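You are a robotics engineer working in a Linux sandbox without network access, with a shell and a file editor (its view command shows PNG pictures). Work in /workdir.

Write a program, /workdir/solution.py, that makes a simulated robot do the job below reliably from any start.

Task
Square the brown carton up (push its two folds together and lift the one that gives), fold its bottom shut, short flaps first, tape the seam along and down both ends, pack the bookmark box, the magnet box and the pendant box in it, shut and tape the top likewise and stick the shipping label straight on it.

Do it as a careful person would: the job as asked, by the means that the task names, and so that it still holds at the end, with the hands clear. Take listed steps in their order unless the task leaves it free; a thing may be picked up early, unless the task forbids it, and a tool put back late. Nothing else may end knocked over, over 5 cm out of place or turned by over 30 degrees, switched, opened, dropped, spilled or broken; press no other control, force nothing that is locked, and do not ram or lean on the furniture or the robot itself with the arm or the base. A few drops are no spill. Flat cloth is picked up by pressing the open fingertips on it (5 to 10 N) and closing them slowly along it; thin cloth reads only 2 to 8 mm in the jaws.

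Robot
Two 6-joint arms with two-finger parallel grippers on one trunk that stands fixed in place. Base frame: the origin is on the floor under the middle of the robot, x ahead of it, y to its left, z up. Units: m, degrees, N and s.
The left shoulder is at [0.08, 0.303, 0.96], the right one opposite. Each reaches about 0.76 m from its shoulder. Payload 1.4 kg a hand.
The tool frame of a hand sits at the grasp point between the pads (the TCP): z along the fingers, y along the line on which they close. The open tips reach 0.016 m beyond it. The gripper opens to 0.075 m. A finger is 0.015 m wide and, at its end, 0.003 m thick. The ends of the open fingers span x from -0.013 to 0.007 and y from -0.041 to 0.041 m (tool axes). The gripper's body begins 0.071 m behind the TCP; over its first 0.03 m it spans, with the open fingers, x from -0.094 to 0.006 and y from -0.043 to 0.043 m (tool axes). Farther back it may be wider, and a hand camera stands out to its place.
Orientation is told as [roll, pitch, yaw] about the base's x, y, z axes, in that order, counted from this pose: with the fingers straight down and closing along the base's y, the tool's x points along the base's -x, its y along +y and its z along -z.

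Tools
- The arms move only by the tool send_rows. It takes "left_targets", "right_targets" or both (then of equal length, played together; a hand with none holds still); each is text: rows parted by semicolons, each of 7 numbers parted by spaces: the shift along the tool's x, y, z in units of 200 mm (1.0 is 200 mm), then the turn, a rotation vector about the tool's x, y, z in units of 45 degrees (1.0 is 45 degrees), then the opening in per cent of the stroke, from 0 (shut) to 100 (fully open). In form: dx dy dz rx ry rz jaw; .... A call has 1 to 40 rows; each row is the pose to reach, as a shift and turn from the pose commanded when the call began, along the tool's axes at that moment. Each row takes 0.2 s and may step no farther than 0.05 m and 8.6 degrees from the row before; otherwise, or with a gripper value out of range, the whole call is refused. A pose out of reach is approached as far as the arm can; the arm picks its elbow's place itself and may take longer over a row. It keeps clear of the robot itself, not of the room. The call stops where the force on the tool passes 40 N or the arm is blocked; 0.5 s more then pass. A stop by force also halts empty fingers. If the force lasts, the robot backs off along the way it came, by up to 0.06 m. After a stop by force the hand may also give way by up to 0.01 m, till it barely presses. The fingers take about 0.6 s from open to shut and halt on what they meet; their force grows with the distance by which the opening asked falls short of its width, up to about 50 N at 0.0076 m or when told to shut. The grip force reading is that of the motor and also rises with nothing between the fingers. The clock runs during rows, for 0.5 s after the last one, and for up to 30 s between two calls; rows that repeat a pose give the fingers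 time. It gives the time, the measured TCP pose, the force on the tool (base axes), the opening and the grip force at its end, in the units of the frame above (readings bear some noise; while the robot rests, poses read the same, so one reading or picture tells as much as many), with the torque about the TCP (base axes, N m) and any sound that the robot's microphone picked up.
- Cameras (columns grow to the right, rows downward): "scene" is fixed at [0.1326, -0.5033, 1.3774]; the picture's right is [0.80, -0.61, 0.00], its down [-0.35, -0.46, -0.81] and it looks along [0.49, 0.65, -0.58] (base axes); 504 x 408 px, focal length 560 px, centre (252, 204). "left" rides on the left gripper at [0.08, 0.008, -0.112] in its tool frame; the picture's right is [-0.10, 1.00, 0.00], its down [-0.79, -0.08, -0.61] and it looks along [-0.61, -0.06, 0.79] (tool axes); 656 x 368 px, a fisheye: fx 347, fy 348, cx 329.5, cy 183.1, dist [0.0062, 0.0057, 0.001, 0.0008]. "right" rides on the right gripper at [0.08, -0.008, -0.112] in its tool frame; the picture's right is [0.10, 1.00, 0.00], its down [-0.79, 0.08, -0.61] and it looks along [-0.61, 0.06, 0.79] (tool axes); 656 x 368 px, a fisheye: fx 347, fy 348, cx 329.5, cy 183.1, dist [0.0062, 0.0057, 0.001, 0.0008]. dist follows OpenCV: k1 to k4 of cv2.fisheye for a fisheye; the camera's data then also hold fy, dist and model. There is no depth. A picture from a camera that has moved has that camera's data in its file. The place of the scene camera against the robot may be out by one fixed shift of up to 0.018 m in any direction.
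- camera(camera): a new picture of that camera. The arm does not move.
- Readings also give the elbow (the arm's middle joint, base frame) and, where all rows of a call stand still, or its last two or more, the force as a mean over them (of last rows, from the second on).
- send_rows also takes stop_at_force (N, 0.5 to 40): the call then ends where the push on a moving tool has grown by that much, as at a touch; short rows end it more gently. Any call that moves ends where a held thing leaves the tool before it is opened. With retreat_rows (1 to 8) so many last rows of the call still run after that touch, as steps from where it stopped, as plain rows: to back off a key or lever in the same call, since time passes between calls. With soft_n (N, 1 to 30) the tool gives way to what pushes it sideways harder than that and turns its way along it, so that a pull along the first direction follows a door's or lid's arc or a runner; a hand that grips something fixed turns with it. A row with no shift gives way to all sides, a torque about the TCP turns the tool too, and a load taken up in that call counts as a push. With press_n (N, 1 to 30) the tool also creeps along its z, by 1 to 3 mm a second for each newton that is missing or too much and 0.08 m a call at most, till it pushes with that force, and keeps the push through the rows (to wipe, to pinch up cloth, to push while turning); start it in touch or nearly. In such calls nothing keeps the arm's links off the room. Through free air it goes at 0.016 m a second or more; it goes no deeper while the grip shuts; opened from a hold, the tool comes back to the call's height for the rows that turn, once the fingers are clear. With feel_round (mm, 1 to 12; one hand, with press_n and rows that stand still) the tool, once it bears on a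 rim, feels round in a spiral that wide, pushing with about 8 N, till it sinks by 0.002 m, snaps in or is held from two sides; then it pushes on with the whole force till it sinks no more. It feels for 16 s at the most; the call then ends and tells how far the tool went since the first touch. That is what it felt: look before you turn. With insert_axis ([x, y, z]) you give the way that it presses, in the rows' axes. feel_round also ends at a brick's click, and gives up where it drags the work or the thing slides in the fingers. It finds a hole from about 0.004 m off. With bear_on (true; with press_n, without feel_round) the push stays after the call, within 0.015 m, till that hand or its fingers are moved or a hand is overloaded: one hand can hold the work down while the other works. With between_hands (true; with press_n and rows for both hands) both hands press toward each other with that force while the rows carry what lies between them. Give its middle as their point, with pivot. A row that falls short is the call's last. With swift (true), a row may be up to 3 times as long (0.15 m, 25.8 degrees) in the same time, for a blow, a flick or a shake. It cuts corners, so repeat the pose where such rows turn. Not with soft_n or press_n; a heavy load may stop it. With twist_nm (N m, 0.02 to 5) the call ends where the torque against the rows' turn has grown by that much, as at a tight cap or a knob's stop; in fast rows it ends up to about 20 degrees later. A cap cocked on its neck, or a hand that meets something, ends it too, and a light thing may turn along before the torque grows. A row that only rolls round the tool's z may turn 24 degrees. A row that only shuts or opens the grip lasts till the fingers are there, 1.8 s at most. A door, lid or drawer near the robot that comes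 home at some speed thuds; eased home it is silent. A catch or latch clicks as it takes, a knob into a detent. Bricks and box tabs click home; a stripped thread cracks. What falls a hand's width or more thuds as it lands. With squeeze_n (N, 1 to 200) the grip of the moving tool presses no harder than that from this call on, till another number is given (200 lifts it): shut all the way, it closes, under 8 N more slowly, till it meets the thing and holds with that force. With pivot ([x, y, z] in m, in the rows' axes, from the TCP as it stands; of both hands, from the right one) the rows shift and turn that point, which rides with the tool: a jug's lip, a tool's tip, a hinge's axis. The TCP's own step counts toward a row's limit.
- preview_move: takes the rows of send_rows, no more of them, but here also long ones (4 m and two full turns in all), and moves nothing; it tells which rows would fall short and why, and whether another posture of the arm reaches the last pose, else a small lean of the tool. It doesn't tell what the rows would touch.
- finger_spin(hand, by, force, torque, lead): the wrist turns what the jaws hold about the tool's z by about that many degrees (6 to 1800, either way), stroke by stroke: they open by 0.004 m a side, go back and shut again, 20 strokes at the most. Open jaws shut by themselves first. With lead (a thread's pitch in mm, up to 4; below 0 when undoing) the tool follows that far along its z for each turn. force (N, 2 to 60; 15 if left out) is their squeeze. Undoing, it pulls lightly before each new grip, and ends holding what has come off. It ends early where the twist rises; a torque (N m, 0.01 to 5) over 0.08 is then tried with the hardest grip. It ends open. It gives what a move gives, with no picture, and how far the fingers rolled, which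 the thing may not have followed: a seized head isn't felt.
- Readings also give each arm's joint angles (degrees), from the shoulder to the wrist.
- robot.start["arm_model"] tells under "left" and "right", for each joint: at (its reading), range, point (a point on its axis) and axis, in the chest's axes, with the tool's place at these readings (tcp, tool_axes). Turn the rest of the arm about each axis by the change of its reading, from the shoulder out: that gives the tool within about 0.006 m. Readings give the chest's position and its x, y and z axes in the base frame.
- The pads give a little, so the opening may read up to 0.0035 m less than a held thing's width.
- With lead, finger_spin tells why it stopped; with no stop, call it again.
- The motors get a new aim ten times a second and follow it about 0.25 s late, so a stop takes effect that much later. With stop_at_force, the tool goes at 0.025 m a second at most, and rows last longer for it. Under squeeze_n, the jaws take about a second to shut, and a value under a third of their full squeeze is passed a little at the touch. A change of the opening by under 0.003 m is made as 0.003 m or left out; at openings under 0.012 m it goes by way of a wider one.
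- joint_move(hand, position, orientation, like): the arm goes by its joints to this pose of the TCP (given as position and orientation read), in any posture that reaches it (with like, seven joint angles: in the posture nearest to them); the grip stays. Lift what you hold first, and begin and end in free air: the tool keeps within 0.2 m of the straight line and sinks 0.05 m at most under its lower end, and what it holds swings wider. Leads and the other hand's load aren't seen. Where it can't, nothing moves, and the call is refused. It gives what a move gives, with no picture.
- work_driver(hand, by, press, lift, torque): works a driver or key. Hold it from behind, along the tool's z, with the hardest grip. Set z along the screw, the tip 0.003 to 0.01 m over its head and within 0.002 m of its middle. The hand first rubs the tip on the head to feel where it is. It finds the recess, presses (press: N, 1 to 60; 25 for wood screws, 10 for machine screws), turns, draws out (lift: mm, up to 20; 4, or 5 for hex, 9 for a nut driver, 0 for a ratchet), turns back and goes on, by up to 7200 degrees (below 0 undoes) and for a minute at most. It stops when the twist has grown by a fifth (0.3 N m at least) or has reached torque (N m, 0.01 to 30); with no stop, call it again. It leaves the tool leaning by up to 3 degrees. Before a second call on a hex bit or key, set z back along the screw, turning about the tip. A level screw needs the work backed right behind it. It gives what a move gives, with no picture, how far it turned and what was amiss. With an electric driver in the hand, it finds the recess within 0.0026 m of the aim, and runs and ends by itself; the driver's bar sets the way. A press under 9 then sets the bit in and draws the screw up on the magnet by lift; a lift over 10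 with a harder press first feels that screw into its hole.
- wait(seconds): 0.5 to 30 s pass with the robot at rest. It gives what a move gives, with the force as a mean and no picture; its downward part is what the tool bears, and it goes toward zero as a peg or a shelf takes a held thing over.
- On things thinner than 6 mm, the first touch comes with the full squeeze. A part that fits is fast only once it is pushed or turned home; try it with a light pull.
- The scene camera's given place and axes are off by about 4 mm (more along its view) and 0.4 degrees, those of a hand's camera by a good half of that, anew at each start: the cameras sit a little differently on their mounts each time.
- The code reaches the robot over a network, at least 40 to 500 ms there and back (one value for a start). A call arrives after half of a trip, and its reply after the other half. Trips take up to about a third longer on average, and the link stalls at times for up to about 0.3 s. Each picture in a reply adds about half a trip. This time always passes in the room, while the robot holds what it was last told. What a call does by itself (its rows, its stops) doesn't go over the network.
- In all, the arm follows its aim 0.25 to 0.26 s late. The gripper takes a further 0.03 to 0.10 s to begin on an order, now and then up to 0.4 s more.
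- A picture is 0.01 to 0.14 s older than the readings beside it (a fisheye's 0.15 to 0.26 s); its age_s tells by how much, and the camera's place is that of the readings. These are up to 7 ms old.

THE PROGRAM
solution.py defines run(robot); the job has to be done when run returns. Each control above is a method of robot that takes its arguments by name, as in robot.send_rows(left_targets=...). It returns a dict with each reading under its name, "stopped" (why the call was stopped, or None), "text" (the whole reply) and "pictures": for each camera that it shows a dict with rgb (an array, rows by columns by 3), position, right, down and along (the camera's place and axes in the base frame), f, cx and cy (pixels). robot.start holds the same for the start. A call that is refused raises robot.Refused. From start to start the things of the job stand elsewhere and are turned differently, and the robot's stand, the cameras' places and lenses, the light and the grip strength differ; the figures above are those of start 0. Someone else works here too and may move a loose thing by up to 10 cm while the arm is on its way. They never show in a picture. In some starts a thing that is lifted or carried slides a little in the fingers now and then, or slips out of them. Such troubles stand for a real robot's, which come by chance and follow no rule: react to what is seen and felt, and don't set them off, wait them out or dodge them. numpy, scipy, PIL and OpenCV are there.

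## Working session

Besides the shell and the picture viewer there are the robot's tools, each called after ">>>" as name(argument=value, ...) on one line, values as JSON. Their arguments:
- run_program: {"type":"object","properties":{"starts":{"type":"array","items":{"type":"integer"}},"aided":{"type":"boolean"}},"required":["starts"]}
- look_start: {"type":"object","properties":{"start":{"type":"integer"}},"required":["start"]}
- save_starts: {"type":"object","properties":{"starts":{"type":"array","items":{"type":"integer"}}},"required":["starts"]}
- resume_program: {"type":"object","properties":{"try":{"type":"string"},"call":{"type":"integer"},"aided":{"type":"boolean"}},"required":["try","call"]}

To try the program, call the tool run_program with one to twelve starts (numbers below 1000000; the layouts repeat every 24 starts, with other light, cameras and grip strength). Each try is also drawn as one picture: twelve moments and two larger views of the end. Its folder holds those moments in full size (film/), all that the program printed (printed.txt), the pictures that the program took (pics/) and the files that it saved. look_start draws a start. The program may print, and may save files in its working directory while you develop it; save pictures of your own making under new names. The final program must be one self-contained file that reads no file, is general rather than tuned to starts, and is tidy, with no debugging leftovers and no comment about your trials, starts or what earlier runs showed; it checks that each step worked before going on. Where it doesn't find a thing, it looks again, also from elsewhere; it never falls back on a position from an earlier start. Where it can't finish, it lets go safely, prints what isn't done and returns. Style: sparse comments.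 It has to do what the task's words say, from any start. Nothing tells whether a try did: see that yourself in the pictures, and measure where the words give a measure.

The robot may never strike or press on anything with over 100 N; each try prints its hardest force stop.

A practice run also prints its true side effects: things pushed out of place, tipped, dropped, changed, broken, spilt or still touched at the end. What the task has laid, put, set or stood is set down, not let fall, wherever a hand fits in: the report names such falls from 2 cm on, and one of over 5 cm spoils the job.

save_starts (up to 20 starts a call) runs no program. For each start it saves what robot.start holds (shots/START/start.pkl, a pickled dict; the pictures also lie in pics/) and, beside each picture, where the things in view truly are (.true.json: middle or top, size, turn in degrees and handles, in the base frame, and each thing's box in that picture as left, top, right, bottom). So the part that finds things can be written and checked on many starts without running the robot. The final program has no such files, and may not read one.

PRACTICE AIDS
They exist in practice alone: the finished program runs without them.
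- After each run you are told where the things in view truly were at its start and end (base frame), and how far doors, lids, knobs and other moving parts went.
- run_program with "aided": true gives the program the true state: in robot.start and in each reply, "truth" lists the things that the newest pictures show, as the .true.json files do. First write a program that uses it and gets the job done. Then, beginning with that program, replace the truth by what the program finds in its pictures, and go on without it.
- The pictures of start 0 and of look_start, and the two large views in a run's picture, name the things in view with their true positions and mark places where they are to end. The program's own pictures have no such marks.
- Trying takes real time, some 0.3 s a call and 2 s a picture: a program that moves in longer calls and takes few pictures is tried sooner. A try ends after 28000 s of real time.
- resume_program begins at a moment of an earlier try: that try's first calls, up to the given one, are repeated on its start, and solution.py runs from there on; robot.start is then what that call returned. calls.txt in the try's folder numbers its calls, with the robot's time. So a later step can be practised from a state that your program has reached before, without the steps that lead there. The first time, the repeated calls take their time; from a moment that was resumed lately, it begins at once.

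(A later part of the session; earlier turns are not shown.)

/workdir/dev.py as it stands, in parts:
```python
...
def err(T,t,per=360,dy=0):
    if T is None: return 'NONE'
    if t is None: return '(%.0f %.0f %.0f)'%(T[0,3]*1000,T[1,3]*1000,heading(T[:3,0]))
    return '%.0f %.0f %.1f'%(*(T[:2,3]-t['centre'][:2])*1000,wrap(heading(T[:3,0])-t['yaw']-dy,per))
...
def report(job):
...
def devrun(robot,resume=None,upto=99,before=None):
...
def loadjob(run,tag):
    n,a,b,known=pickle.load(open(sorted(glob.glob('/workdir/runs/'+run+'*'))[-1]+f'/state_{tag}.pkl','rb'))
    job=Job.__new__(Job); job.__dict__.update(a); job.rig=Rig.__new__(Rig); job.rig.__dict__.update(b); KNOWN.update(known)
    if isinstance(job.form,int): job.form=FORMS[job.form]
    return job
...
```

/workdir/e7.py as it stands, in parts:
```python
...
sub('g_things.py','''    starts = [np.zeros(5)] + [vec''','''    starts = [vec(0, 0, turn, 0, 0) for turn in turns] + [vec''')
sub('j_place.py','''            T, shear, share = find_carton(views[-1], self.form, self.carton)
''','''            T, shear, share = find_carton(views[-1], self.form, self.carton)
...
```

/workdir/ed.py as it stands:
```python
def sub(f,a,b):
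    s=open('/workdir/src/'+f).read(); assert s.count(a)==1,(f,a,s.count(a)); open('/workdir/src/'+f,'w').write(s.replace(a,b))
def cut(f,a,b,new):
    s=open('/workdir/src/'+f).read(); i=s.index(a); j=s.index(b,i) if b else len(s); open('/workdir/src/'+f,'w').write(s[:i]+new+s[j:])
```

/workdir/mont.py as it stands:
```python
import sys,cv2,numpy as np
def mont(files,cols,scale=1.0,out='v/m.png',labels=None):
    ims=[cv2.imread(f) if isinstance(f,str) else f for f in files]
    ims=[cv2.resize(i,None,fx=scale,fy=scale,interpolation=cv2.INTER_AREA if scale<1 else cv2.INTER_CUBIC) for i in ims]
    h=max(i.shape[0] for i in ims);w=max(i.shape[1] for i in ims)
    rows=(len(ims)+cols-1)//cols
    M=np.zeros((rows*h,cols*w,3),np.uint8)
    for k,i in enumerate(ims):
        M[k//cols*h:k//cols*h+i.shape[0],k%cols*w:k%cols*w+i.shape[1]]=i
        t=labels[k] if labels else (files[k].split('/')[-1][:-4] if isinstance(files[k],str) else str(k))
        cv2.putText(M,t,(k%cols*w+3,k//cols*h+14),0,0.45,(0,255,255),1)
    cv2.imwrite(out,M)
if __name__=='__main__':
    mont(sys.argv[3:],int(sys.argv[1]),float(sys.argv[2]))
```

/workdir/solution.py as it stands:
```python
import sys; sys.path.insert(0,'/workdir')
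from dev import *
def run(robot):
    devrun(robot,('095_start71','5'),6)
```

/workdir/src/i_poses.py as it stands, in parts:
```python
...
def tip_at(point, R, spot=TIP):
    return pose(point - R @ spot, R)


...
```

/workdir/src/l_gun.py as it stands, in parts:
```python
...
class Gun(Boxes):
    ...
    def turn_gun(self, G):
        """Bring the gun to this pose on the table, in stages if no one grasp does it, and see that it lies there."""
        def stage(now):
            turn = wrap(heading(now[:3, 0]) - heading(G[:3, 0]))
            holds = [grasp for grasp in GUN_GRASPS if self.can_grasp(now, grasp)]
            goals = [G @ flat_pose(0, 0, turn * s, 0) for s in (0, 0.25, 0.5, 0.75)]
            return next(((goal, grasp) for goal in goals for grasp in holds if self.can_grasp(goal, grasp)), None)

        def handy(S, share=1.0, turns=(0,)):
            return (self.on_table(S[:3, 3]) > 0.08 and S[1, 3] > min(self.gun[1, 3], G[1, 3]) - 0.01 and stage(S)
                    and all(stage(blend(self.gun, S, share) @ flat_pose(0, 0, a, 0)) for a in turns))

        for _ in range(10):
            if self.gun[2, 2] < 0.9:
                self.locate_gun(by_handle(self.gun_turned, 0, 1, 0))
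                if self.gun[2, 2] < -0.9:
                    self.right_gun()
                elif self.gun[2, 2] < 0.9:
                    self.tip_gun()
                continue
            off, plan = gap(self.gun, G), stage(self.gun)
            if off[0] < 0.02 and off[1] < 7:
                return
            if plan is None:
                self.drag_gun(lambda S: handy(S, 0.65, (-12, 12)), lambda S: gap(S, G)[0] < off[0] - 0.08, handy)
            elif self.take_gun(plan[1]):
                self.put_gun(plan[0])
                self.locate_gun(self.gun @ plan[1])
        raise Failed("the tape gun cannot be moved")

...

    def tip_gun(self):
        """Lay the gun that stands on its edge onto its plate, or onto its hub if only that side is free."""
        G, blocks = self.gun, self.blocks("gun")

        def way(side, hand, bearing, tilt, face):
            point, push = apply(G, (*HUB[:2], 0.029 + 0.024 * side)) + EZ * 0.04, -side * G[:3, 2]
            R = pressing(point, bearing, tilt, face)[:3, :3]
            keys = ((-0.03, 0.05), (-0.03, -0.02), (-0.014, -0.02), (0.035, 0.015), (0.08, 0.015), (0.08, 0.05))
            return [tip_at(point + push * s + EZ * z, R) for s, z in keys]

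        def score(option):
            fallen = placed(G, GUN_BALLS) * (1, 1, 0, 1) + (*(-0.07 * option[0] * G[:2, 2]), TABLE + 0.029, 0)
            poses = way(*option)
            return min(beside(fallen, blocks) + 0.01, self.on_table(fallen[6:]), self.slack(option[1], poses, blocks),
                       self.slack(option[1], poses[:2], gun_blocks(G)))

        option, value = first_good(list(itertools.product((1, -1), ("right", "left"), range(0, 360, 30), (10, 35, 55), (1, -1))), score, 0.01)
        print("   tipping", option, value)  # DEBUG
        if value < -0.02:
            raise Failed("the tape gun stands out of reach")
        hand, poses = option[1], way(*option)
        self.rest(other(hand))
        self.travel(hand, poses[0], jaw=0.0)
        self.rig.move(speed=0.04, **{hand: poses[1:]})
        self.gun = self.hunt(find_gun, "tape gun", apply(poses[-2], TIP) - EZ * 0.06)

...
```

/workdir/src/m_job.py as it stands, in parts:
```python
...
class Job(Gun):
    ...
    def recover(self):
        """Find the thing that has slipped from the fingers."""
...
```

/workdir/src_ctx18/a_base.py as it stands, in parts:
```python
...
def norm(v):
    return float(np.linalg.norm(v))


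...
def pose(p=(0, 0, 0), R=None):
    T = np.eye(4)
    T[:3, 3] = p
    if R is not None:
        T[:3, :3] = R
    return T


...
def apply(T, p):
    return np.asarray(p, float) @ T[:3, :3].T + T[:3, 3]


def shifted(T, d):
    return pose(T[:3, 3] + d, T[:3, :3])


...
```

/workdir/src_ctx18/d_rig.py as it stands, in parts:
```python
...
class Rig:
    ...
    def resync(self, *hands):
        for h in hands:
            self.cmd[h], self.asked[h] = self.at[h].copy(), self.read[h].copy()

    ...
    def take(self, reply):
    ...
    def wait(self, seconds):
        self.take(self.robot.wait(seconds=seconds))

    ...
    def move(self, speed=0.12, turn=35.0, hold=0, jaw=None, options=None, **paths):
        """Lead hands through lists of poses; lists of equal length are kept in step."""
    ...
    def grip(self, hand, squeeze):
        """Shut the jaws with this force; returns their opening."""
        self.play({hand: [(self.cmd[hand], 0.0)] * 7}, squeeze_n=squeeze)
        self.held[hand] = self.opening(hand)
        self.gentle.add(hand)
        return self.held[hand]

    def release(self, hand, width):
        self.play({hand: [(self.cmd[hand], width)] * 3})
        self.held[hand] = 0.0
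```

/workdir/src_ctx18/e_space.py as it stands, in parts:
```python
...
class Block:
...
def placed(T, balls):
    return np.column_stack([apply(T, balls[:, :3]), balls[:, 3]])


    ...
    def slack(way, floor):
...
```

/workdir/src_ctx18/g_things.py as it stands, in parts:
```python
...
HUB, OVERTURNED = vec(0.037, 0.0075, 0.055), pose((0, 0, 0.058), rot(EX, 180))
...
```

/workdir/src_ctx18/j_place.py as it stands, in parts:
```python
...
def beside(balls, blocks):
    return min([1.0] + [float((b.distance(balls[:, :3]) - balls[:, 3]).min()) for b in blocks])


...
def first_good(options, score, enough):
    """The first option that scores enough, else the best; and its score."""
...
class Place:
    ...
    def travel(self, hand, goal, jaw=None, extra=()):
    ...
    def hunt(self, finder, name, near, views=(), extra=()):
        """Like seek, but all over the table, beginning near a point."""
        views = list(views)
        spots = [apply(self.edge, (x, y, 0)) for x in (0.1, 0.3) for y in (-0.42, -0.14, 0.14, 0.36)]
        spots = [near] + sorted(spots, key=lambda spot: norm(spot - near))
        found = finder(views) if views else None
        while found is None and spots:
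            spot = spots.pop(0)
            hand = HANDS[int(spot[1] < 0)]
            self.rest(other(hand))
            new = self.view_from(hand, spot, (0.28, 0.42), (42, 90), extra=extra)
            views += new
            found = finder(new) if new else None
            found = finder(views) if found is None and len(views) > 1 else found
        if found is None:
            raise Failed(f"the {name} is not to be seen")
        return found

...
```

View /workdir/v/m.png

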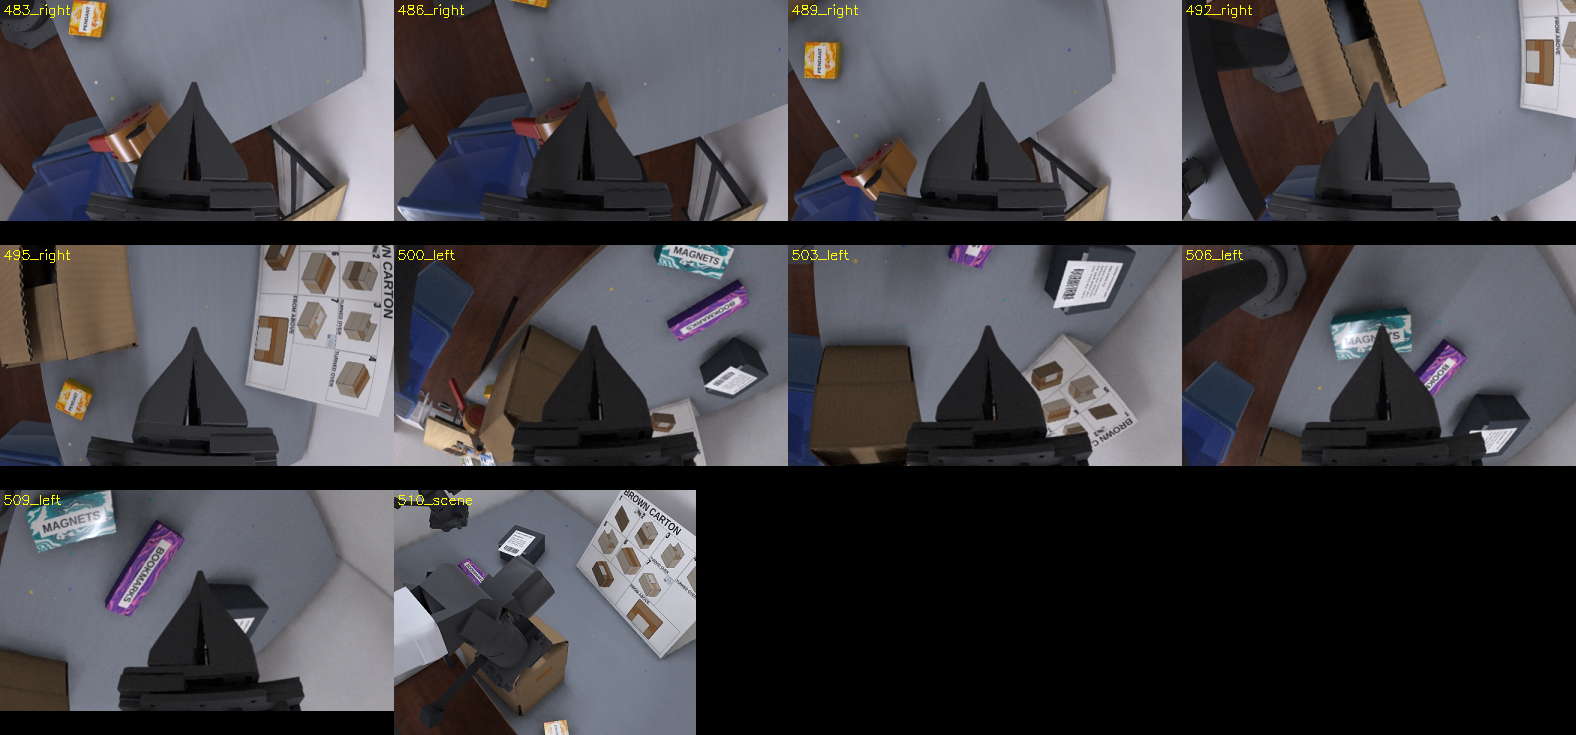

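```bash
cd /workdir && sed -n '100,205p' src/g_things.py; python3 mont.py 2 1.2 runs/095_start54/pics/489_right.png runs/095_start54/pics/500_left.png
```

```text
    return area / (size[0] * size[1])


def disc(x, y, radius, *levels):
    return np.array([(x + radius * cos(a), y + radius * sin(a), z) for a in range(0, 360, 20) for z in levels])


HUB, OVERTURNED = vec(0.037, 0.0075, 0.055), pose((0, 0, 0.058), rot(EX, 180))
GUN_EDGES = np.vstack([circle(HUB, 0.038), cuboid((-0.152, -0.0285, 0.013), (-0.03, -0.0075, 0.045))])
GUN_EDGES = GUN_EDGES[GUN_EDGES[:, 0] != -0.03]
GUN_RED = (circle(HUB, 0.026)[:, :3], chain((-0.145, -0.018, 0.045), (-0.035, -0.018, 0.045), 45))
GUN_PLATE = np.array([(-0.037, 0.022, 0), (0.066, 0.024, 0), (0.146, -0.046, 0), (0.139, -0.054, 0), (-0.037, -0.033, 0)])
GUN_SOLIDS = (("red", np.array(list(itertools.product((-0.152, -0.09, -0.022), (-0.0285, -0.0075), (0.013, 0.045))))),
              ("tape", disc(*HUB[:2], 0.053, 0.005, 0.053)),
              ("tape", np.array([(x, y, z) for x, y in ((0.085, 0.01), (0.125, -0.062), (0.14, -0.062)) for z in (0.005, 0.053)])))
# The gun rests on its plate, overturned, or on either edge.
GUN_RESTS = (np.eye(4), pose((0, 0, 0.056), rot(EY, -4) @ rot(EX, 180)),
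             pose((0, -0.029, 0.047), rot(EY, -21) @ rot(EX, -90)), pose((0, 0.029, 0.046), rot(EY, -7) @ rot(EX, 90)))


def red_share(views, points):
    return np.max([sample(v.field("red", 3) * (1 - v.hidden), v.project(points)) for v in views], 0).mean()


def spot_gun(views, near, yaws):
    """The gun on its plate; its handle alone only confirms a known pose."""
    def stencil(x, y):
        hub = np.hypot(x - HUB[0], y - HUB[1])
        return np.where(hub < 0.062, (hub < 0.036) * 0.6 - (hub > 0.043), rectangle(x + 0.09, y + 0.018, (0.06, 0.011)))

    T, score = search(views, "red", TABLE + 0.048, stencil, 0.18, yaws, None if near is None else near[:3, 3], 0.14)
    if score < 0.25:
        return None
    views = sharpest(views, T[:3, 3])
    T, share = refine(views, [v.field("red", 3) for v in views], GUN_EDGES, T)
    hub, handle = (red_share(views, apply(T, part)) for part in GUN_RED)
    return T if share > 0.4 and handle > 0.5 and (hub > 0.2 or near is not None and gap(T, near)[0] < 0.025) else None


def gun_painter(view):
    """A function that draws the gun at a pose; it gives the areas that should be red and tape, and how much of them is."""
    free, *fields = (cv2.resize(image * (1 - view.hidden), None, fx=0.5, fy=0.5, interpolation=cv2.INTER_AREA)
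                     for image in (1, view.field("red", 3), view.field("tape", 3)))

    def paint(G):
        eye, mask = apply(inv(G), view.T[:3, 3]), np.zeros(free.shape, np.uint8)
        parts = sorted(GUN_SOLIDS, key=lambda part: -norm(part[1].mean(0) - eye))
        if not 0 < eye[2] < HUB[2]:
            parts += [("red", disc(*HUB[:2], 0.038, np.clip(eye[2], 0.005, HUB[2])))] + [("plate", GUN_PLATE)] * int(eye[2] < 0)
        for colour, points in parts:
            uv = np.clip(view.project(apply(G, points)), -500, 1200)
            cv2.fillConvexPoly(mask, cv2.convexHull((uv * 8 - 4).astype(np.int32)), ("plate", "red", "tape").index(colour), shift=4)
        return np.array([(free[mask == k].sum(), field[mask == k].sum()) for k, field in enumerate(fields, 1)]).T

    return paint


def find_gun(views, near=None):
    """The gun's pose, whichever way it rests."""
    plain = None if near is None else spot_gun(views, near, around(near, 15, 5))
    if plain is not None and gap(plain, near)[0] < 0.025:
        return plain
    plain = spot_gun(views, near, np.arange(-180, 180, 5))
    handle, score = search(views, "red", TABLE + 0.035, lambda x, y: rectangle(x, y, (0.055, 0.014)), 0.09, np.arange(0, 180, 6),
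                           None if near is None else near[:3, 3], 0.22)
    if score < 0.25:
        return plain
    views = sharpest(views, handle[:3, 3])
    painters = [gun_painter(view) for view in views]

    def merit(G):
        return sum(((-0.45, 1) @ paint(G)) @ (1, 0.5) for paint in painters)

    def fitted(rest, T):
        value, x = climb(lambda x: merit(slid(T, x) @ pose(EX * 0.05) @ rest), vec(-50, 0, 0), np.diag([4, 4, 2]))
        return value, slid(T, x) @ pose(EX * 0.05) @ rest

    starts = [handle @ flat_pose(0, 0, yaw, 0) @ pose(EX * 0.085) for yaw in (0, 180)]
    starts += [flat_pose(*T[:2, 3], heading(T[:3, 0])) for T in (near, plain) if T is not None]
    G = highest(fitted(rest, T) for rest in GUN_RESTS for T in starts)[1]
    due, there = sum(paint(G) for paint in painters)
    if plain is None or G[2, 2] < 0.9: print("      gun", err(plain, None), err(G, None), G[2, 1:3].round(1), due.round(), (there / (due + 1)).round(2))  # DEBUG
    sure = ((there > due * (0.72, 0.4)).all() and due.min() > 150 and red_share(views, apply(G, GUN_RED[1] - EZ * 0.016)) > 0.6
            and min(sample(v.hidden, v.project(apply(G, GUN_SOLIDS[1][1])), 1.0).mean() for v in views) < 0.45)
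    if not sure or G[2, 2] > 0.9 and plain is not None:
        return plain
    return G @ inv(GUN_RESTS[1]) @ OVERTURNED if G[2, 2] < -0.9 else G


def find_label(views, near=None, spread=0.14):
    """The label's pose on the table below it; x runs from its free end into the feeder."""
    def stencil(x, y):
        shape = rectangle(x, y, LABEL_HALF, 0.014)
        return shape * ((shape > 0) | (x > -0.025))

    T, score = search(views, "white", TABLE + FEEDER_TOP, stencil, 0.095, np.arange(-100, 101, 5), near, spread)
    return fit_label(sharpest(views, T[:3, 3] + EZ * FEEDER_TOP), T, (12, 8, 5, 3)) if score > 0.4 else None


def fit_label(views, T, reaches=(30, 20, 10, 6, 3)):
    (a, b), z = LABEL_HALF, FEEDER_TOP
    edges = np.vstack([strand((-a, s * b, z), (a, s * b, z), s * EY, step=0.004) for s in (-1, 1)]
                      + [strand((s * a, -b, z), (s * a, b, z), s * EX, step=0.004) for s in (-1, 1)])
    T, share = refine(views, [v.field("white", pixels(v, T, 0.012)) for v in views], edges, T, reaches, rise=True)
    return T if share > 0.5 else None
```

View /workdir/v/m.png

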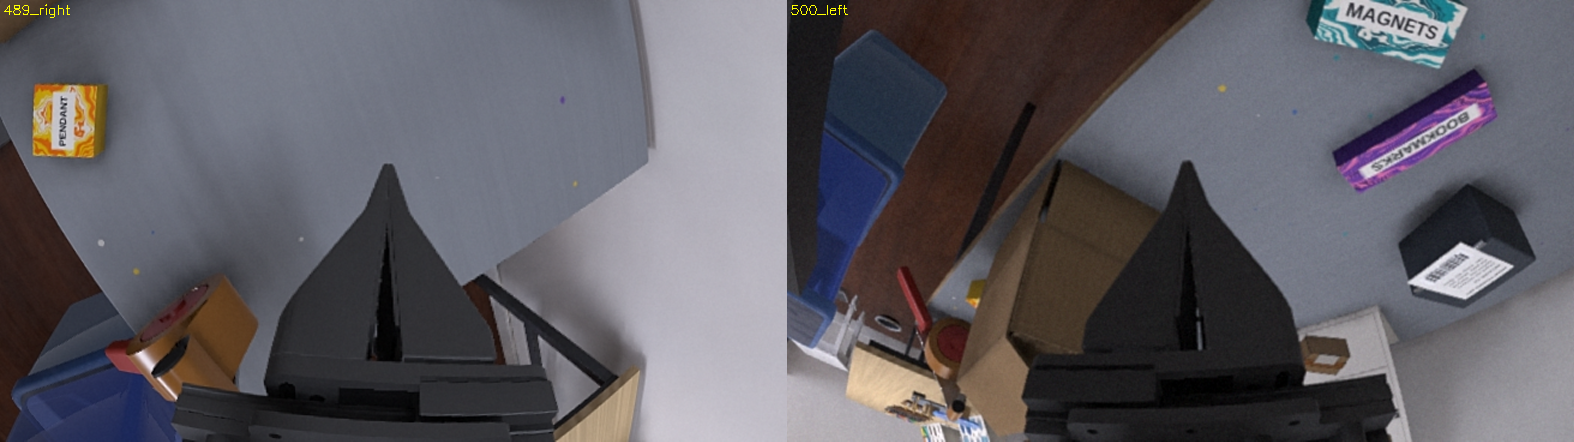

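```bash
cd /workdir && ls *.py | tr '\n' ' '; python3 - <<'E'
from dev import *
for r in GUN_RESTS: print(apply(r,(*HUB[:2],0.029)), apply(r,(-0.152,-0.018,0.029)))
j=loadjob('095_start54','4'); print(err(j.edge,None))
E
grep -l "recover" runs/08*/solution.py runs/09*/solution.py
```

```text
build.py crop.py dev.py dry.py e1.py e2.py e3.py e4.py e5.py e6.py e7.py e8.py e9.py ed.py fp.py jx.py lift.py mont.py olddev.py pics.py rl.py solution.py su.py t1.py t10.py t11.py t12.py t13.py t14.py t15.py t16.py t17.py t18.py t19.py t2.py t20.py t21.py t22.py t23.py t3.py t30.py t31.py t32.py t33.py t34.py t35.py t36.py t37.py t38.py t39.py t4.py t40.py t41.py t42.py t43.py t44.py t45.py t46.py t47.py t48.py t49.py t5.py t50.py t51.py t52.py t53.py t54.py t55.py t56.py t57.py t58.py t59.py t5b.py t6.py t60.py t61.py t62.py t63.py t64.py t65.py t66.py t67.py t68.py t69.py t7.py t70.py t71.py t72.py t73.py t73b.py t74.py t75.py t76.py t77.py t78.py t8.py t80.py t81.py t82.py t83.py t84.py t85.py t86.py t87.py t88.py t89.py t9.py t90.py t91.py tx.py [0.037 0.007 0.029] [-0.152 -0.018  0.029]
[ 0.039 -0.008  0.03 ] [-0.15   0.018  0.016]
[0.037 0.    0.053] [-0.148  0.     0.009]
[0.036 0.    0.058] [-0.149  0.     0.01 ]
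(363 -69 2)
runs/088_start61/solution.py
runs/090_start61/solution.py
runs/091_start61/solution.py
```

```bash
cd /workdir && cat runs/091_start61/solution.py; python3 - <<'E'
from ed import *
cut('g_things.py','# The gun rests on its plate','def red_share','''# The gun rests on its plate, overturned, or on either edge; then its handle may droop over the table's rim.
GUN_RESTS = [np.eye(4), pose((0, 0, 0.056), rot(EY, -4) @ rot(EX, 180))] + [
    pose((HUB[0], 0, height), rot(EY, -droop) @ rot(EX, side)) @ pose(-vec(*HUB[:2], 0.029))
    for side, droop, height in ((-90, 21, 0.053), (90, 7, 0.058), (-90, 40, 0.053), (90, 30, 0.053))]


''')
sub('j_place.py','for y in (-0.42, -0.14, 0.14, 0.36)]','for y in (-0.58, -0.38, -0.14, 0.14, 0.36)]')
E
cat > solution.py <<'E'
import sys; sys.path.insert(0,'/workdir')
from dev import *
def before(job):
    rig=job.rig; rig.robot.n=445; rig.wait(0.5); rig.resync(*HANDS)
    job.carried=("right","gun"); job.gun=None
    job.recover(); report(job)
def run(robot):
    devrun(robot,('095_start54','4'),6,before)
E
sed -n 1,140p src/d_rig.py
```

```text
import sys; sys.path.insert(0,'/workdir')
from dev import *
def run(robot):
    def before(job):
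        rig=job.rig; rig.take(robot.start); rig.resync(*HANDS)
        job.carried=("right","gun",job.gun,WORKING); job.gun=None
        job.recover(); job.turn_gun(job.gun_turned); report(job)
    devrun(robot,('087_start61','10'),0,before=before)
# ---------------------------------------------------------------- motion

class Rig:
    """Both arms, moved by absolute poses."""

    def __init__(self, robot):
        self.robot = robot
        self.cmd, self.asked, self.at, self.read, self.cast = {}, {}, {}, {}, {}
        self.offset = {h: np.zeros((2, 6)) for h in HANDS}
        self.mount = {c: np.eye(4) for c in HANDS + ("scene",)}
        self.held, self.gentle, self.heard = dict.fromkeys(HANDS, 0.0), set(), ""
        self.take(robot.start)
        self.resync(*HANDS)
        self.jaw = {h: self.opening(h) for h in HANDS}

    def resync(self, *hands):
        for h in hands:
            self.cmd[h], self.asked[h] = self.at[h].copy(), self.read[h].copy()

    def corrected(self, hand, T, sign=1.0):
        """The true pose for a read one, or (sign -1) the pose to ask for."""
        q = solve_arm(hand, T)[0]
        fixed, sag = self.offset[hand]
        return arm_frames(hand, q + sign * (fixed + sag * levers(hand, q)))[-1] @ inv(arm_frames(hand, q)[-1]) @ T

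    def recount(self):
        self.cmd = {h: self.corrected(h, self.asked[h]) for h in HANDS}
        self.take(self.last)

    def take(self, reply):
        if "left_position" in reply:
            self.last = reply
            self.heard += str(reply.get("heard") or "")
            for h in HANDS:
                self.read[h] = pose(reply[h + "_position"], from_rpy(reply[h + "_orientation"]))
                self.at[h] = self.corrected(h, self.read[h])
        return reply

    def opening(self, hand):
        return float(self.last[hand + "_opening"])

    def check_grips(self):
        for h, width in self.held.items():
            if self.jaw[h] == 0 and self.opening(h) < max(width - 0.005, width / 3):
                self.held[h] = 0.0
                self.resync(*HANDS)
                raise Slipped(f"the {h} hand has lost its load")

    def force(self, hand):
        return np.array(self.last[hand + "_force"], float)

    def look(self, camera, data=None):
        if data is None:
            data = self.robot.camera(camera=camera)["pictures"][camera]
        view = View(data, self.cast.get(camera))
        self.cast.setdefault(camera, view.cast)
        view.name, view.given, view.read = camera, view.T.copy(), self.read.get(camera)
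        if camera in HANDS:
            for part in hand_hulls(self.opening(camera)):
                view.hide_hull(apply(view.read, part))
        self.repose(view)
        for h in HANDS:
            if h != camera:
                view.hide_balls(arm_balls(h, self.at[h], self.opening(h)))
                view.hide_hull(apply(self.at[h], np.vstack(hand_hulls(self.opening(h)))))
        return view

    def repose(self, view):
        view.T = view.given @ self.mount[view.name]
        if view.name in HANDS:
            view.T = self.corrected(view.name, view.read) @ inv(view.read) @ view.T

    def wait(self, seconds):
        self.take(self.robot.wait(seconds=seconds))

    def play(self, tracks, **options):
        """Send per-hand lists of (pose, opening), one entry a row."""
        emptied = {h for h in self.gentle & set(tracks) if not self.held[h]}
        if emptied:
            options, self.gentle = {"squeeze_n": 200, **options}, self.gentle - emptied
        n = max(len(t) for t in tracks.values())
        tracks = {h: list(t) + [t[-1]] * (n - len(t)) for h, t in tracks.items()}
        size = math.ceil(n / math.ceil(n / 40))
        for first in range(0, n, size):
            args, ends = {}, {}
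            for h, track in tracks.items():
                rows, ask, back = [], self.asked[h], inv(self.asked[h])
                for T, jaw in track[first:first + size]:
                    if room(h, self.corrected(h, T, -1)) < 0: print("OUT OF REACH", h, solve_arm(h, T)[0].round())  # DEBUG
                    goal = within_reach(h, self.corrected(h, T, -1))
                    ask = blend(ask, goal, 1 / max(1.0, *np.divide(gap(ask, goal), (0.049, 8.5))))
                    D = back @ ask
                    row = [*D[:3, 3] / 0.2, *np.degrees(logm(D[:3, :3])) / 45, np.clip(jaw / STROKE * 100, 0, 100)]
                    rows.append(" ".join(f"{v:.5f}" for v in row))
                args[h + "_targets"], ends[h] = "; ".join(rows), (T, ask, jaw)
            reply = self.take(self.robot.send_rows(**args, **options))
            for h, end in ends.items():
                self.cmd[h], self.asked[h], self.jaw[h] = end
            self.check_grips()
            if reply["stopped"]:
                self.wait(0.5)
                self.resync(*HANDS)
                return reply["stopped"]
            short = [h for h in HANDS if f"{h} hand out of reach" in reply["text"]]
            if short:
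                self.resync(*short)
                return "out of reach"
        return None

    def move(self, speed=0.12, turn=35.0, hold=0, jaw=None, options=None, **paths):
        """Lead hands through lists of poses; lists of equal length are kept in step."""
        paths = {h: [self.cmd[h]] + (p if isinstance(p, list) else [p]) for h, p in paths.items()}
        legs = max(len(p) for p in paths.values())
        paths = {h: p + [p[-1]] * (legs - len(p)) for h, p in paths.items()}
        cost = [0.0]
        for i in range(1, legs):
            gaps = np.array([gap(p[i - 1], p[i]) for p in paths.values()])
            cost.append(cost[-1] + max(1e-6, (gaps / (min(speed * 0.2, 0.045), min(turn * 0.2, 8.0))).max()))
        n = max(1, math.ceil(cost[-1]))
        marks = np.interp(np.arange(1, n + 1) * cost[-1] / n, cost, np.arange(legs))
        tracks = {}
        for h, p in paths.items():
            want = jaw.get(h, self.jaw[h]) if isinstance(jaw, dict) else self.jaw[h] if jaw is None else jaw
            tracks[h] = []
            for m in marks:
                i = min(int(m), legs - 2)
                tracks[h].append((blend(p[i], p[i + 1], m - i), want))
            tracks[h] += [tracks[h][-1]] * hold
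        return self.play(tracks, **(options or {}))

    def grip(self, hand, squeeze):
        """Shut the jaws with this force; returns their opening."""
        self.play({hand: [(self.cmd[hand], 0.0)] * 7}, squeeze_n=squeeze)
        self.held[hand] = self.opening(hand)
        self.gentle.add(hand)
        return self.held[hand]

    def release(self, hand, width):
        self.play({hand: [(self.cmd[hand], width)] * 3})
        self.held[hand] = 0.0
```

```bash
cd /workdir && cat > solution.py <<'E'
import sys; sys.path.insert(0,'/workdir')
from dev import *
def run(robot):
    def before(job):
        rig=job.rig; rig.robot.n=445; rig.take(robot.start); rig.resync(*HANDS)
        job.carried=("right","gun",job.gun,WORKING); job.gun=None
        job.recover(); report(job)
    devrun(robot,('095_start54','4'),6,before=before)
E
```

```text
(no output)
```

>>> resume_program(try="095_start54", call=445, aided=true)

```text
start 54: the program ran to its end; ended at 831 s after 73 calls; force stops 0; side effects: order gun on the floor; picture: runs/102_start54/film.png
truly, at the start (base frame, m): brown carton middle [0.463, -0.002, 0.742], turned -78.0 degrees; bookmark box middle [0.568, 0.233, 0.751], turned -91.0 degrees; brown carton inside top [0.419, -0.012, 0.818], turned -78.0 degrees; magnet box middle [0.447, 0.265, 0.755], turned 39.0 degrees; pendant box middle [0.676, -0.068, 0.757], turned 87.0 degrees; shipping label middle [0.728, 0.212, 0.815], turned -67.0 degrees; brown carton back bottom flap middle [0.408, -0.168, 0.751], turned to 0.0 degrees (shut 90.0, open 0.0); brown carton front bottom flap middle [0.376, -0.021, 0.742], turned to 0.0 degrees (shut 90.0, open 0.0); brown carton left bottom flap middle [0.372, 0.014, 0.748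], turned to 0.0 degrees (shut 90.0, open 0.0); brown carton right bottom flap middle [0.419, -0.201, 0.744], turned to -0.0 degrees (shut 90.0, open 0.0); brown carton back wall middle [0.494, -0.149, 0.751], turned to 178.0 degrees (shut 90.0, open 0.0); brown carton left wall middle [0.455, 0.032, 0.748], turned to 2.0 degrees (shut 90.0, open 0.0); brown carton right wall middle [0.502, -0.183, 0.744], turned to 2.0 degrees (shut 90.0, open 0.0); brown carton back top flap middle [0.581, -0.13, 0.751], turned to 0.0 degrees (shut 90.0, open 0.0); brown carton front top flap middle [0.549, 0.017, 0.742], turned to 0.0 degrees (shut 90.0, open 0.0); brown carton left top flap middle [0.538, 0.05, 0.748], turned to 0.0 degrees (shut 90.0, open 0.0)
truly, at the end (base frame, m): brown carton middle [0.387, -0.134, 0.866], turned -84.0 degrees; bookmark box middle [0.568, 0.233, 0.751], turned -91.0 degrees; brown carton inside top [0.464, -0.126, 0.911], turned -84.0 degrees; magnet box middle [0.447, 0.265, 0.755], turned 39.0 degrees; pendant box middle [0.437, -0.336, 0.757], turned 59.0 degrees; shipping label middle [0.728, 0.212, 0.815], turned -67.0 degrees; brown carton right bottom flap middle [0.474, -0.202, 0.914], turned to 88.7 degrees (shut 90.0, open 0.0); brown carton front bottom flap middle [0.418, -0.131, 0.94], turned to 53.2 degrees (shut 90.0, open 0.0); brown carton right wall middle [0.476, -0.24, 0.866], turned to 87.7 degrees (shut 90.0, open 0.0); brown carton back bottom flap middle [0.51, -0.126, 0.94], turned to 53.2 degrees (shut 90.0, open 0.0); label feeder middle [0.752, 0.221, 0.777], turned -67.0 degrees; brown carton left bottom flap middle [0.455, -0.055, 0.914], turned to 88.7 degrees (shut 90.0, open 0.0); brown carton right top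 flap middle [0.476, -0.24, 0.782], turned to 0.0 degrees (shut 90.0, open 0.0); brown carton back wall middle [0.541, -0.123, 0.866], turned to 92.3 degrees (shut 90.0, open 0.0); brown carton front top flap middle [0.388, -0.134, 0.778], turned to 1.5 degrees (shut 90.0, open 0.0); brown carton left wall middle [0.452, -0.017, 0.866], turned to 87.7 degrees (shut 90.0, open 0.0)
truly, parts that move: brown carton back bottom flap turns from 90 (shut) to 0 (open) degrees: 0 at the start, -0.5 to 90.3 on the way, 53.2 at the end; brown carton front bottom flap turns from 90 (shut) to 0 (open) degrees: 0 at the start, -1 to 90.3 on the way, 53.2 at the end; brown carton left bottom flap turns from 90 (shut) to 0 (open) degrees: 0 at the start, 0 to 136.7 on the way, 88.7 at the end; brown carton right bottom flap turns from 90 (shut) to 0 (open) degrees: -0 at the start, -0 to 134.2 on the way, 88.7 at the end; brown carton back wall turns from 90 (shut) to 0 (open) degrees: 178 at the start, 45 to 178 on the way, 92.3 at the end; brown carton left wall turns from 90 (shut) to 0 (open) degrees: 2 at the start, 2 to 135 on the way, 87.7 at the end; brown carton right wall turns from 90 (shut) to 0 (open) degrees: 2 at the start, 2 to 135 on the way, 87.7 at the end; brown carton back top flap turns from 90 (shut) to 0 (open) degrees: 0 at the start, -2.7 to 7.9 on the way, 0.5 at the end
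```

```bash
cd /workdir; sed 's/  */ /g; s/o=0.0//g' runs/102_start54/log.txt | grep -v "fit \|merit" | cut -c1-170 | head -80
```

```text
 gun NONE (518 -691 28) [-0.8 0. ] [0. 0.] [0. 0.]
 travel off right None [0.021 4.506] [0.01 0.006 0.018]
 travel off right None [0.015 2.658] [-0.006 -0.004 -0.013]
 gun NONE (388 -562 -9) [0.9 0. ] [378. 129.] [0.74 0.25]
 gun NONE (262 -662 -131) [0. 1.] [530. 0.] [0.5 0. ]
 travel off right None [0.03 4.418] [-0.009 -0.005 -0.029]
 gun NONE (437 -640 -31) [-0.9 0. ] [366. 0.] [0.69 0. ]
 gun NONE (267 -661 -130) [0. 1.] [769. 0.] [0.52 0. ]
 travel off right None [0.006 1.796] [ 0.002 -0.001 0.005]
 gun NONE (389 -610 -40) [ 0. -1.] [1127. 960.] [0.44 0.49]
 gun NONE (406 -588 -8) [-0.8 0. ] [1990. 4405.] [0.4 0.62]
 gun NONE (451 -624 43) [-0.8 0. ] [ 136. 1295.] [0.69 0.62]
 gun NONE (403 -587 -11) [-0.8 0. ] [2894. 5850.] [0.54 0.66]
 gun NONE (403 -587 -11) [-0.8 0. ] [2894. 5850.] [0.54 0.66]
 gun NONE (403 -587 -11) [-0.8 0. ] [2894. 5850.] [0.54 0.66]
 travel off right None [0.006 0.846] [ 0.004 0.005 -0.001]
 gun NONE (388 -572 -34) [-0.9 0. ] [431. 360.] [0.81 0.57]
 carton true-in-frame [ -1. 4. 126.] yaw 2.5 z-axis [0.99 0.11 0. ] kb=53 fb=53 lb=89 lW=88 rb=89 | b -9 13 1.3 | m -9 10 0.9 | p -2 11 1.0 | gun -10 -6 -20.0
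-- 5 taping its bottom 03:28:48
 gun NONE (398 -580 -21) [-0.9 0. ] [2627. 4386.] [0.71 0.69]
 gun NONE (403 -586 -11) [-0.9 0. ] [1760. 4216.] [0.76 0.91]
 tipping (1, 'right', 270, 35, -1) 0.01989610194555617
 !#483 {'heard': 'thud, thud, thud'}
 gun NONE (502 -112 -104) [0. 1.] [ 9. 2201.] [0. 0.53]
 gun NONE (527 -102 -115) [1. 0.] [ 0. 4765.] [0. 0.53]
 gun NONE (1005 -343 18) [0. 1.] [0. 0.] [0. 0.]
 travel off right None [0.006 0.87 ] [ 0.002 0.006 -0.001]
 gun NONE (1005 -343 18) [0. 1.] [0. 0.] [0. 0.]
 gun NONE (1005 -343 18) [0. 1.] [0. 0.] [0. 0.]
 gun NONE (1005 -343 18) [0. 1.] [0. 0.] [0. 0.]
 gun NONE (1005 -343 18) [0. 1.] [0. 0.] [0. 0.]
Traceback (most recent call last):
 File "/workdir/dev.py", line 94, in devrun
 File "/workdir/src/m_job.py", line 528, in attempt
 File "/workdir/src/m_job.py", line 548, in <lambda>
 File "/workdir/src/m_job.py", line 359, in seal
 File "/workdir/src/l_gun.py", line 286, in tape
 File "/workdir/src/l_gun.py", line 174, in hold_gun
 File "/workdir/src/l_gun.py", line 77, in turn_gun
 File "/workdir/src/l_gun.py", line 169, in tip_gun
 File "/workdir/src/j_place.py", line 172, in hunt
dev.Failed: the tape gun is not to be seen
[#517 829s] END | l p=[0.529 0.318 0.905] e=[-0. -3. 1.] F=[-3.2 0.3 -0.6]  | r p=[ 0.369 -0.273 1.034] e=[ 2. 6. -1.] F=[ 1.1 -0.3 1. ] 
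 carton true-in-frame [ -1. 4. 126.] yaw 2.5 z-axis [0.99 0.11 0. ] kb=53 fb=53 lb=89 lW=88 rb=89 | b -9 13 1.3 | m -9 10 0.9 | p -2 11 1.0 | gun 5 -20 3.0
```

```bash
cd /workdir && sed -n '1,92p' src/j_place.py
```

```text
# ---------------------------------------------------------------- the work place

BODY = [Block(pose((-0.1, 0, 0.45)), (0.25, 0.6, 0.45)), Block(pose((-0.1, 0, 0.45)), (0.273, 0.6, 0.42)),
        Block(pose((-0.05, 0, 1.1)), (0.09, 0.1, 0.4))]
GUN_PARTS = (((-0.085, -0.018, 0.029), (0.07, 0.013, 0.029)), ((0.037, 0.0075, 0.029), (0.053, 0.053, 0.029)),
             ((0.12, -0.04, 0.029), (0.035, 0.025, 0.029)))
FLAT_BULK = ((0.075, 0, 0.006), (0.185, FLAP_END, 0.006))


def rest_pose(hand):
    return arm_frames(hand, vec(4, 0, 92, 68, 90, 0))[-1]


def lying(T, size):
    return Block(up(T, size[2] / 2), np.asarray(size) / 2)


def gun_blocks(G):
    return [Block(G @ pose(centre), half) for centre, half in GUN_PARTS]


def beside(balls, blocks):
    return min([1.0] + [float((b.distance(balls[:, :3]) - balls[:, 3]).min()) for b in blocks])


def footprint(C, hand, T):
    """The room, lined up with the frame C, that a hand at T takes near the table."""
    balls = placed(inv(C), np.vstack([arm_balls(hand, T, 0), placed(T, tip_balls(0))]))
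    low = balls[balls[:, 2] - balls[:, 3] < 0.048]
    a, b = (low[:, :3] - low[:, 3:]).min(0), (low[:, :3] + low[:, 3:]).max(0)
    return Block(C @ pose((a + b) / 2), (b - a) / 2 + (0.004, 0.004, 0.1))


def first_good(options, score, enough):
    """The first option that scores enough, else the best; and its score."""
    best = (None, -1.0)
    for option in options:
        value = score(option)
        if value > best[1]:
            best = (option, value)
        if value >= enough:
            break
    return best


class Place:
    """What stands where, how to look at it, and free travel between it."""

    def __init__(self, robot):
        self.rig = Rig(robot)
        self.boxes, self.gun, self.label, self.carton = {}, None, None, None
        self.form, self.shear, self.bulk = None, 88.0, FLAT_BULK
        self.edge, self.wall, self.back = None, 0.41, 0.39
        self.load, self.carried, self.station = dict.fromkeys(HANDS), None, None
        self.gun_home = self.gun_turned = self.bending = None

    def blocks(self, *skip):
        out = BODY + [Block(pose((0.4, self.wall + 0.5, 1.0)), (1.0, 0.5, 1.0)),
                      Block(self.edge @ pose((self.back, 0, 0), rot(EY, 20)) @ pose((0.2, 0, 0.1)), (0.2, 0.32, 0.25))]
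        out += [lying(T, BOXES[name][1]) for name, T in self.boxes.items() if name not in skip]
        if self.gun is not None and "gun" not in skip:
            out += gun_blocks(self.gun)
        if self.label is not None and "label" not in skip:
            out += [lying(self.label @ pose((0.026, 0, 0)), (0.12, 0.118, FEEDER_TOP)), Block(up(self.label, FEEDER_TOP), (*LABEL_HALF, 0))]
        if self.carton is not None and "carton" not in skip:
            out.append(Block(self.carton @ pose(self.bulk[0]), self.bulk[1]))
        return out

    def on_table(self, points):
        """How far the points stay behind the table's front edge."""
        return float(apply(inv(self.edge), points[..., :3])[..., 0].min())

    def slack(self, hand, poses, blocks, jaw=0.0, partner=None):
        """The least clearance (m) over some poses; a degree of room in the joints counts as 2 mm."""
        least = room(hand, *poses) * 0.002
        for T in poses if least > 0 else ():
            balls = arm_balls(hand, T, jaw)
            least = min(least, clearance(balls, blocks), beside(placed(T, tip_balls(jaw)), blocks),
                        1.0 if partner is None else apart(balls, partner))
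            if least > 0 and beside(balls, BODY) < 0.045:
                # The robot keeps clear of itself by its own readings.
                least = min(least, beside(arm_balls(hand, self.rig.corrected(hand, T, -1), jaw), BODY))
        return least

    def partner(self, hand):
        """The other arm: where it is, and where the robot takes it to be from this one."""
        h, rig = other(hand), self.rig
        balls = np.vstack([arm_balls(h, rig.at[h], rig.jaw[h]),
                           arm_balls(h, rig.read[h], rig.jaw[h]) + (rig.at[hand] - rig.read[hand])[:, 3]])
        return balls if self.load[h] is None else np.vstack([balls, placed(rig.at[h], self.load[h])])

    def travel(self, hand, goal, jaw=None, extra=()):
```

```bash
cd /workdir && python3 - <<'E'
from ed import *
sub('l_gun.py','''    def tip_gun(self):
''','''    def draw_gun_in(self):
        """If the gun stands on its edge near the table's rim, take it across its roll and draw it in; tells whether it did."""
        rig, G, blocks = self.rig, self.gun, self.blocks("gun")
        hub = apply(G, (*HUB[:2], 0.029))
        shift = apply(self.edge, np.maximum(apply(inv(self.edge), hub), (0.18, -0.47, 0))) - hub
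        holds = [tip_at(hub, aim(-EZ, side * np.cross(EZ, G[:3, 2])) @ rot(EY, tilt)) for tilt in (0, 25, -25, 45, -45) for side in (1, -1)]
        T, value = first_good(holds, lambda T: self.slack("right", [up(T, 0.07), T, shifted(T, shift)], blocks, STROKE), 0.015)
        if norm(shift) < 0.06 or value < 0 or beside(placed(shifted(G, shift), GUN_BALLS), blocks) < 0:
            return False
        self.travel("right", up(T, 0.07), jaw=STROKE)
        if not rig.move(right=T, speed=0.04, hold=1, options=GENTLY) and rig.grip("right", 12) > 0.04:
            rig.move(right=shifted(T, shift), speed=0.04)
            self.gun = shifted(G, shift)
        rig.release("right", STROKE)
        rig.move(right=up(rig.cmd["right"], 0.07), speed=0.05)
        return True

    def tip_gun(self):
''')
sub('l_gun.py','elif self.gun[2, 2] < 0.9:','elif self.gun[2, 2] < 0.9 and not self.draw_gun_in():')
sub('l_gun.py','''            rig.move(right=shifted(T, shift), speed=0.04)
            self.gun = shifted(G, shift)
''','''            self.gun, self.carried = None, ("right", "gun", G, inv(G) @ T)
            rig.move(right=shifted(T, shift), speed=0.04)
            self.gun, self.carried = shifted(G, shift), None
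''')
E
```

```text
(no output)
```

>>> resume_program(try="095_start54", call=445, aided=true)

```text
start 54: the program ran to its end; ended at 1012 s after 156 calls; force stops 0; side effects: none; picture: runs/103_start54/film.png
truly, at the start (base frame, m): brown carton middle [0.463, -0.002, 0.742], turned -78.0 degrees; bookmark box middle [0.568, 0.233, 0.751], turned -91.0 degrees; brown carton inside top [0.419, -0.012, 0.818], turned -78.0 degrees; magnet box middle [0.447, 0.265, 0.755], turned 39.0 degrees; pendant box middle [0.676, -0.068, 0.757], turned 87.0 degrees; shipping label middle [0.728, 0.212, 0.815], turned -67.0 degrees; brown carton back bottom flap middle [0.408, -0.168, 0.751], turned to 0.0 degrees (shut 90.0, open 0.0); brown carton front bottom flap middle [0.376, -0.021, 0.742], turned to 0.0 degrees (shut 90.0, open 0.0); brown carton left bottom flap middle [0.372, 0.014, 0.748], turned to 0.0 degrees (shut 90.0, open 0.0); brown carton right bottom flap middle [0.419, -0.201, 0.744], turned to -0.0 degrees (shut 90.0, open 0.0); brown carton back wall middle [0.494, -0.149, 0.751], turned to 178.0 degrees (shut 90.0, open 0.0); brown carton left wall middle [0.455, 0.032, 0.748], turned to 2.0 degrees (shut 90.0, open 0.0); brown carton right wall middle [0.502, -0.183, 0.744], turned to 2.0 degrees (shut 90.0, open 0.0); brown carton back top flap middle [0.581, -0.13, 0.751], turned to 0.0 degrees (shut 90.0, open 0.0); brown carton front top flap middle [0.549, 0.017, 0.742], turned to 0.0 degrees (shut 90.0, open 0.0); brown carton left top flap middle [0.538, 0.05, 0.748], turned to 0.0 degrees (shut 90.0, open 0.0)
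truly, at the end (base frame, m): brown carton middle [0.544, -0.13, 0.792], turned -85.0 degrees; bookmark box middle [0.568, 0.233, 0.751], turned -91.0 degrees; magnet box middle [0.447, 0.265, 0.755], turned 39.0 degrees; pendant box middle [0.437, -0.336, 0.757], turned 59.0 degrees; shipping label middle [0.728, 0.212, 0.815], turned -67.0 degrees; brown carton back top flap middle [0.392, -0.147, 0.881], turned to 1.1 degrees (shut 90.0, open 0.0); brown carton right top flap middle [0.476, -0.25, 0.877], turned to 0.0 degrees (shut 90.0, open 0.0); brown carton left top flap middle [0.459, -0.027, 0.877], turned to -0.0 degrees (shut 90.0, open 0.0); brown carton back wall middle [0.391, -0.147, 0.792], turned to 92.0 degrees (shut 90.0, open 0.0); brown carton right wall middle [0.476, -0.25, 0.792], turned to 88.0 degrees (shut 90.0, open 0.0); brown carton front top flap middle [0.543, -0.13, 0.881], turned to 0.8 degrees (shut 90.0, open 0.0); brown carton right bottom flap middle [0.472, -0.212, 0.746], turned to 89.9 degrees (shut 90.0, open 0.0); brown carton back bottom flap middle [0.429, -0.144, 0.742], turned to 90.2 degrees (shut 90.0, open 0.0); brown carton left wall middle [0.459, -0.027, 0.792], turned to 88.0 degrees (shut 90.0, open 0.0); brown carton front bottom flap middle [0.506, -0.133, 0.742], turned to 90.3 degrees (shut 90.0, open 0.0); brown carton left bottom flap middle [0.463, -0.065, 0.746], turned to 89.9 degrees (shut 90.0, open 0.0)
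truly, parts that move: brown carton back bottom flap turns from 90 (shut) to 0 (open) degrees: 0 at the start, 0 to 90.3 on the way, 90.2 at the end; brown carton front bottom flap turns from 90 (shut) to 0 (open) degrees: 0 at the start, 0 to 90.3 on the way, 90.3 at the end; brown carton left bottom flap turns from 90 (shut) to 0 (open) degrees: 0 at the start, 0 to 90 on the way, 89.9 at the end; brown carton right bottom flap turns from 90 (shut) to 0 (open) degrees: -0 at the start, -0 to 90 on the way, 89.9 at the end; brown carton back wall turns from 90 (shut) to 0 (open) degrees: 178 at the start, 92 to 178 on the way, 92 at the end; brown carton left wall turns from 90 (shut) to 0 (open) degrees: 2 at the start, 2 to 88 on the way, 88 at the end; brown carton right wall turns from 90 (shut) to 0 (open) degrees: 2 at the start, 2 to 88 on the way, 88 at the end; brown carton back top flap turns from 90 (shut) to 0 (open) degrees: 0 at the start, 0 to 1.4 on the way, 1.1 at the end
```

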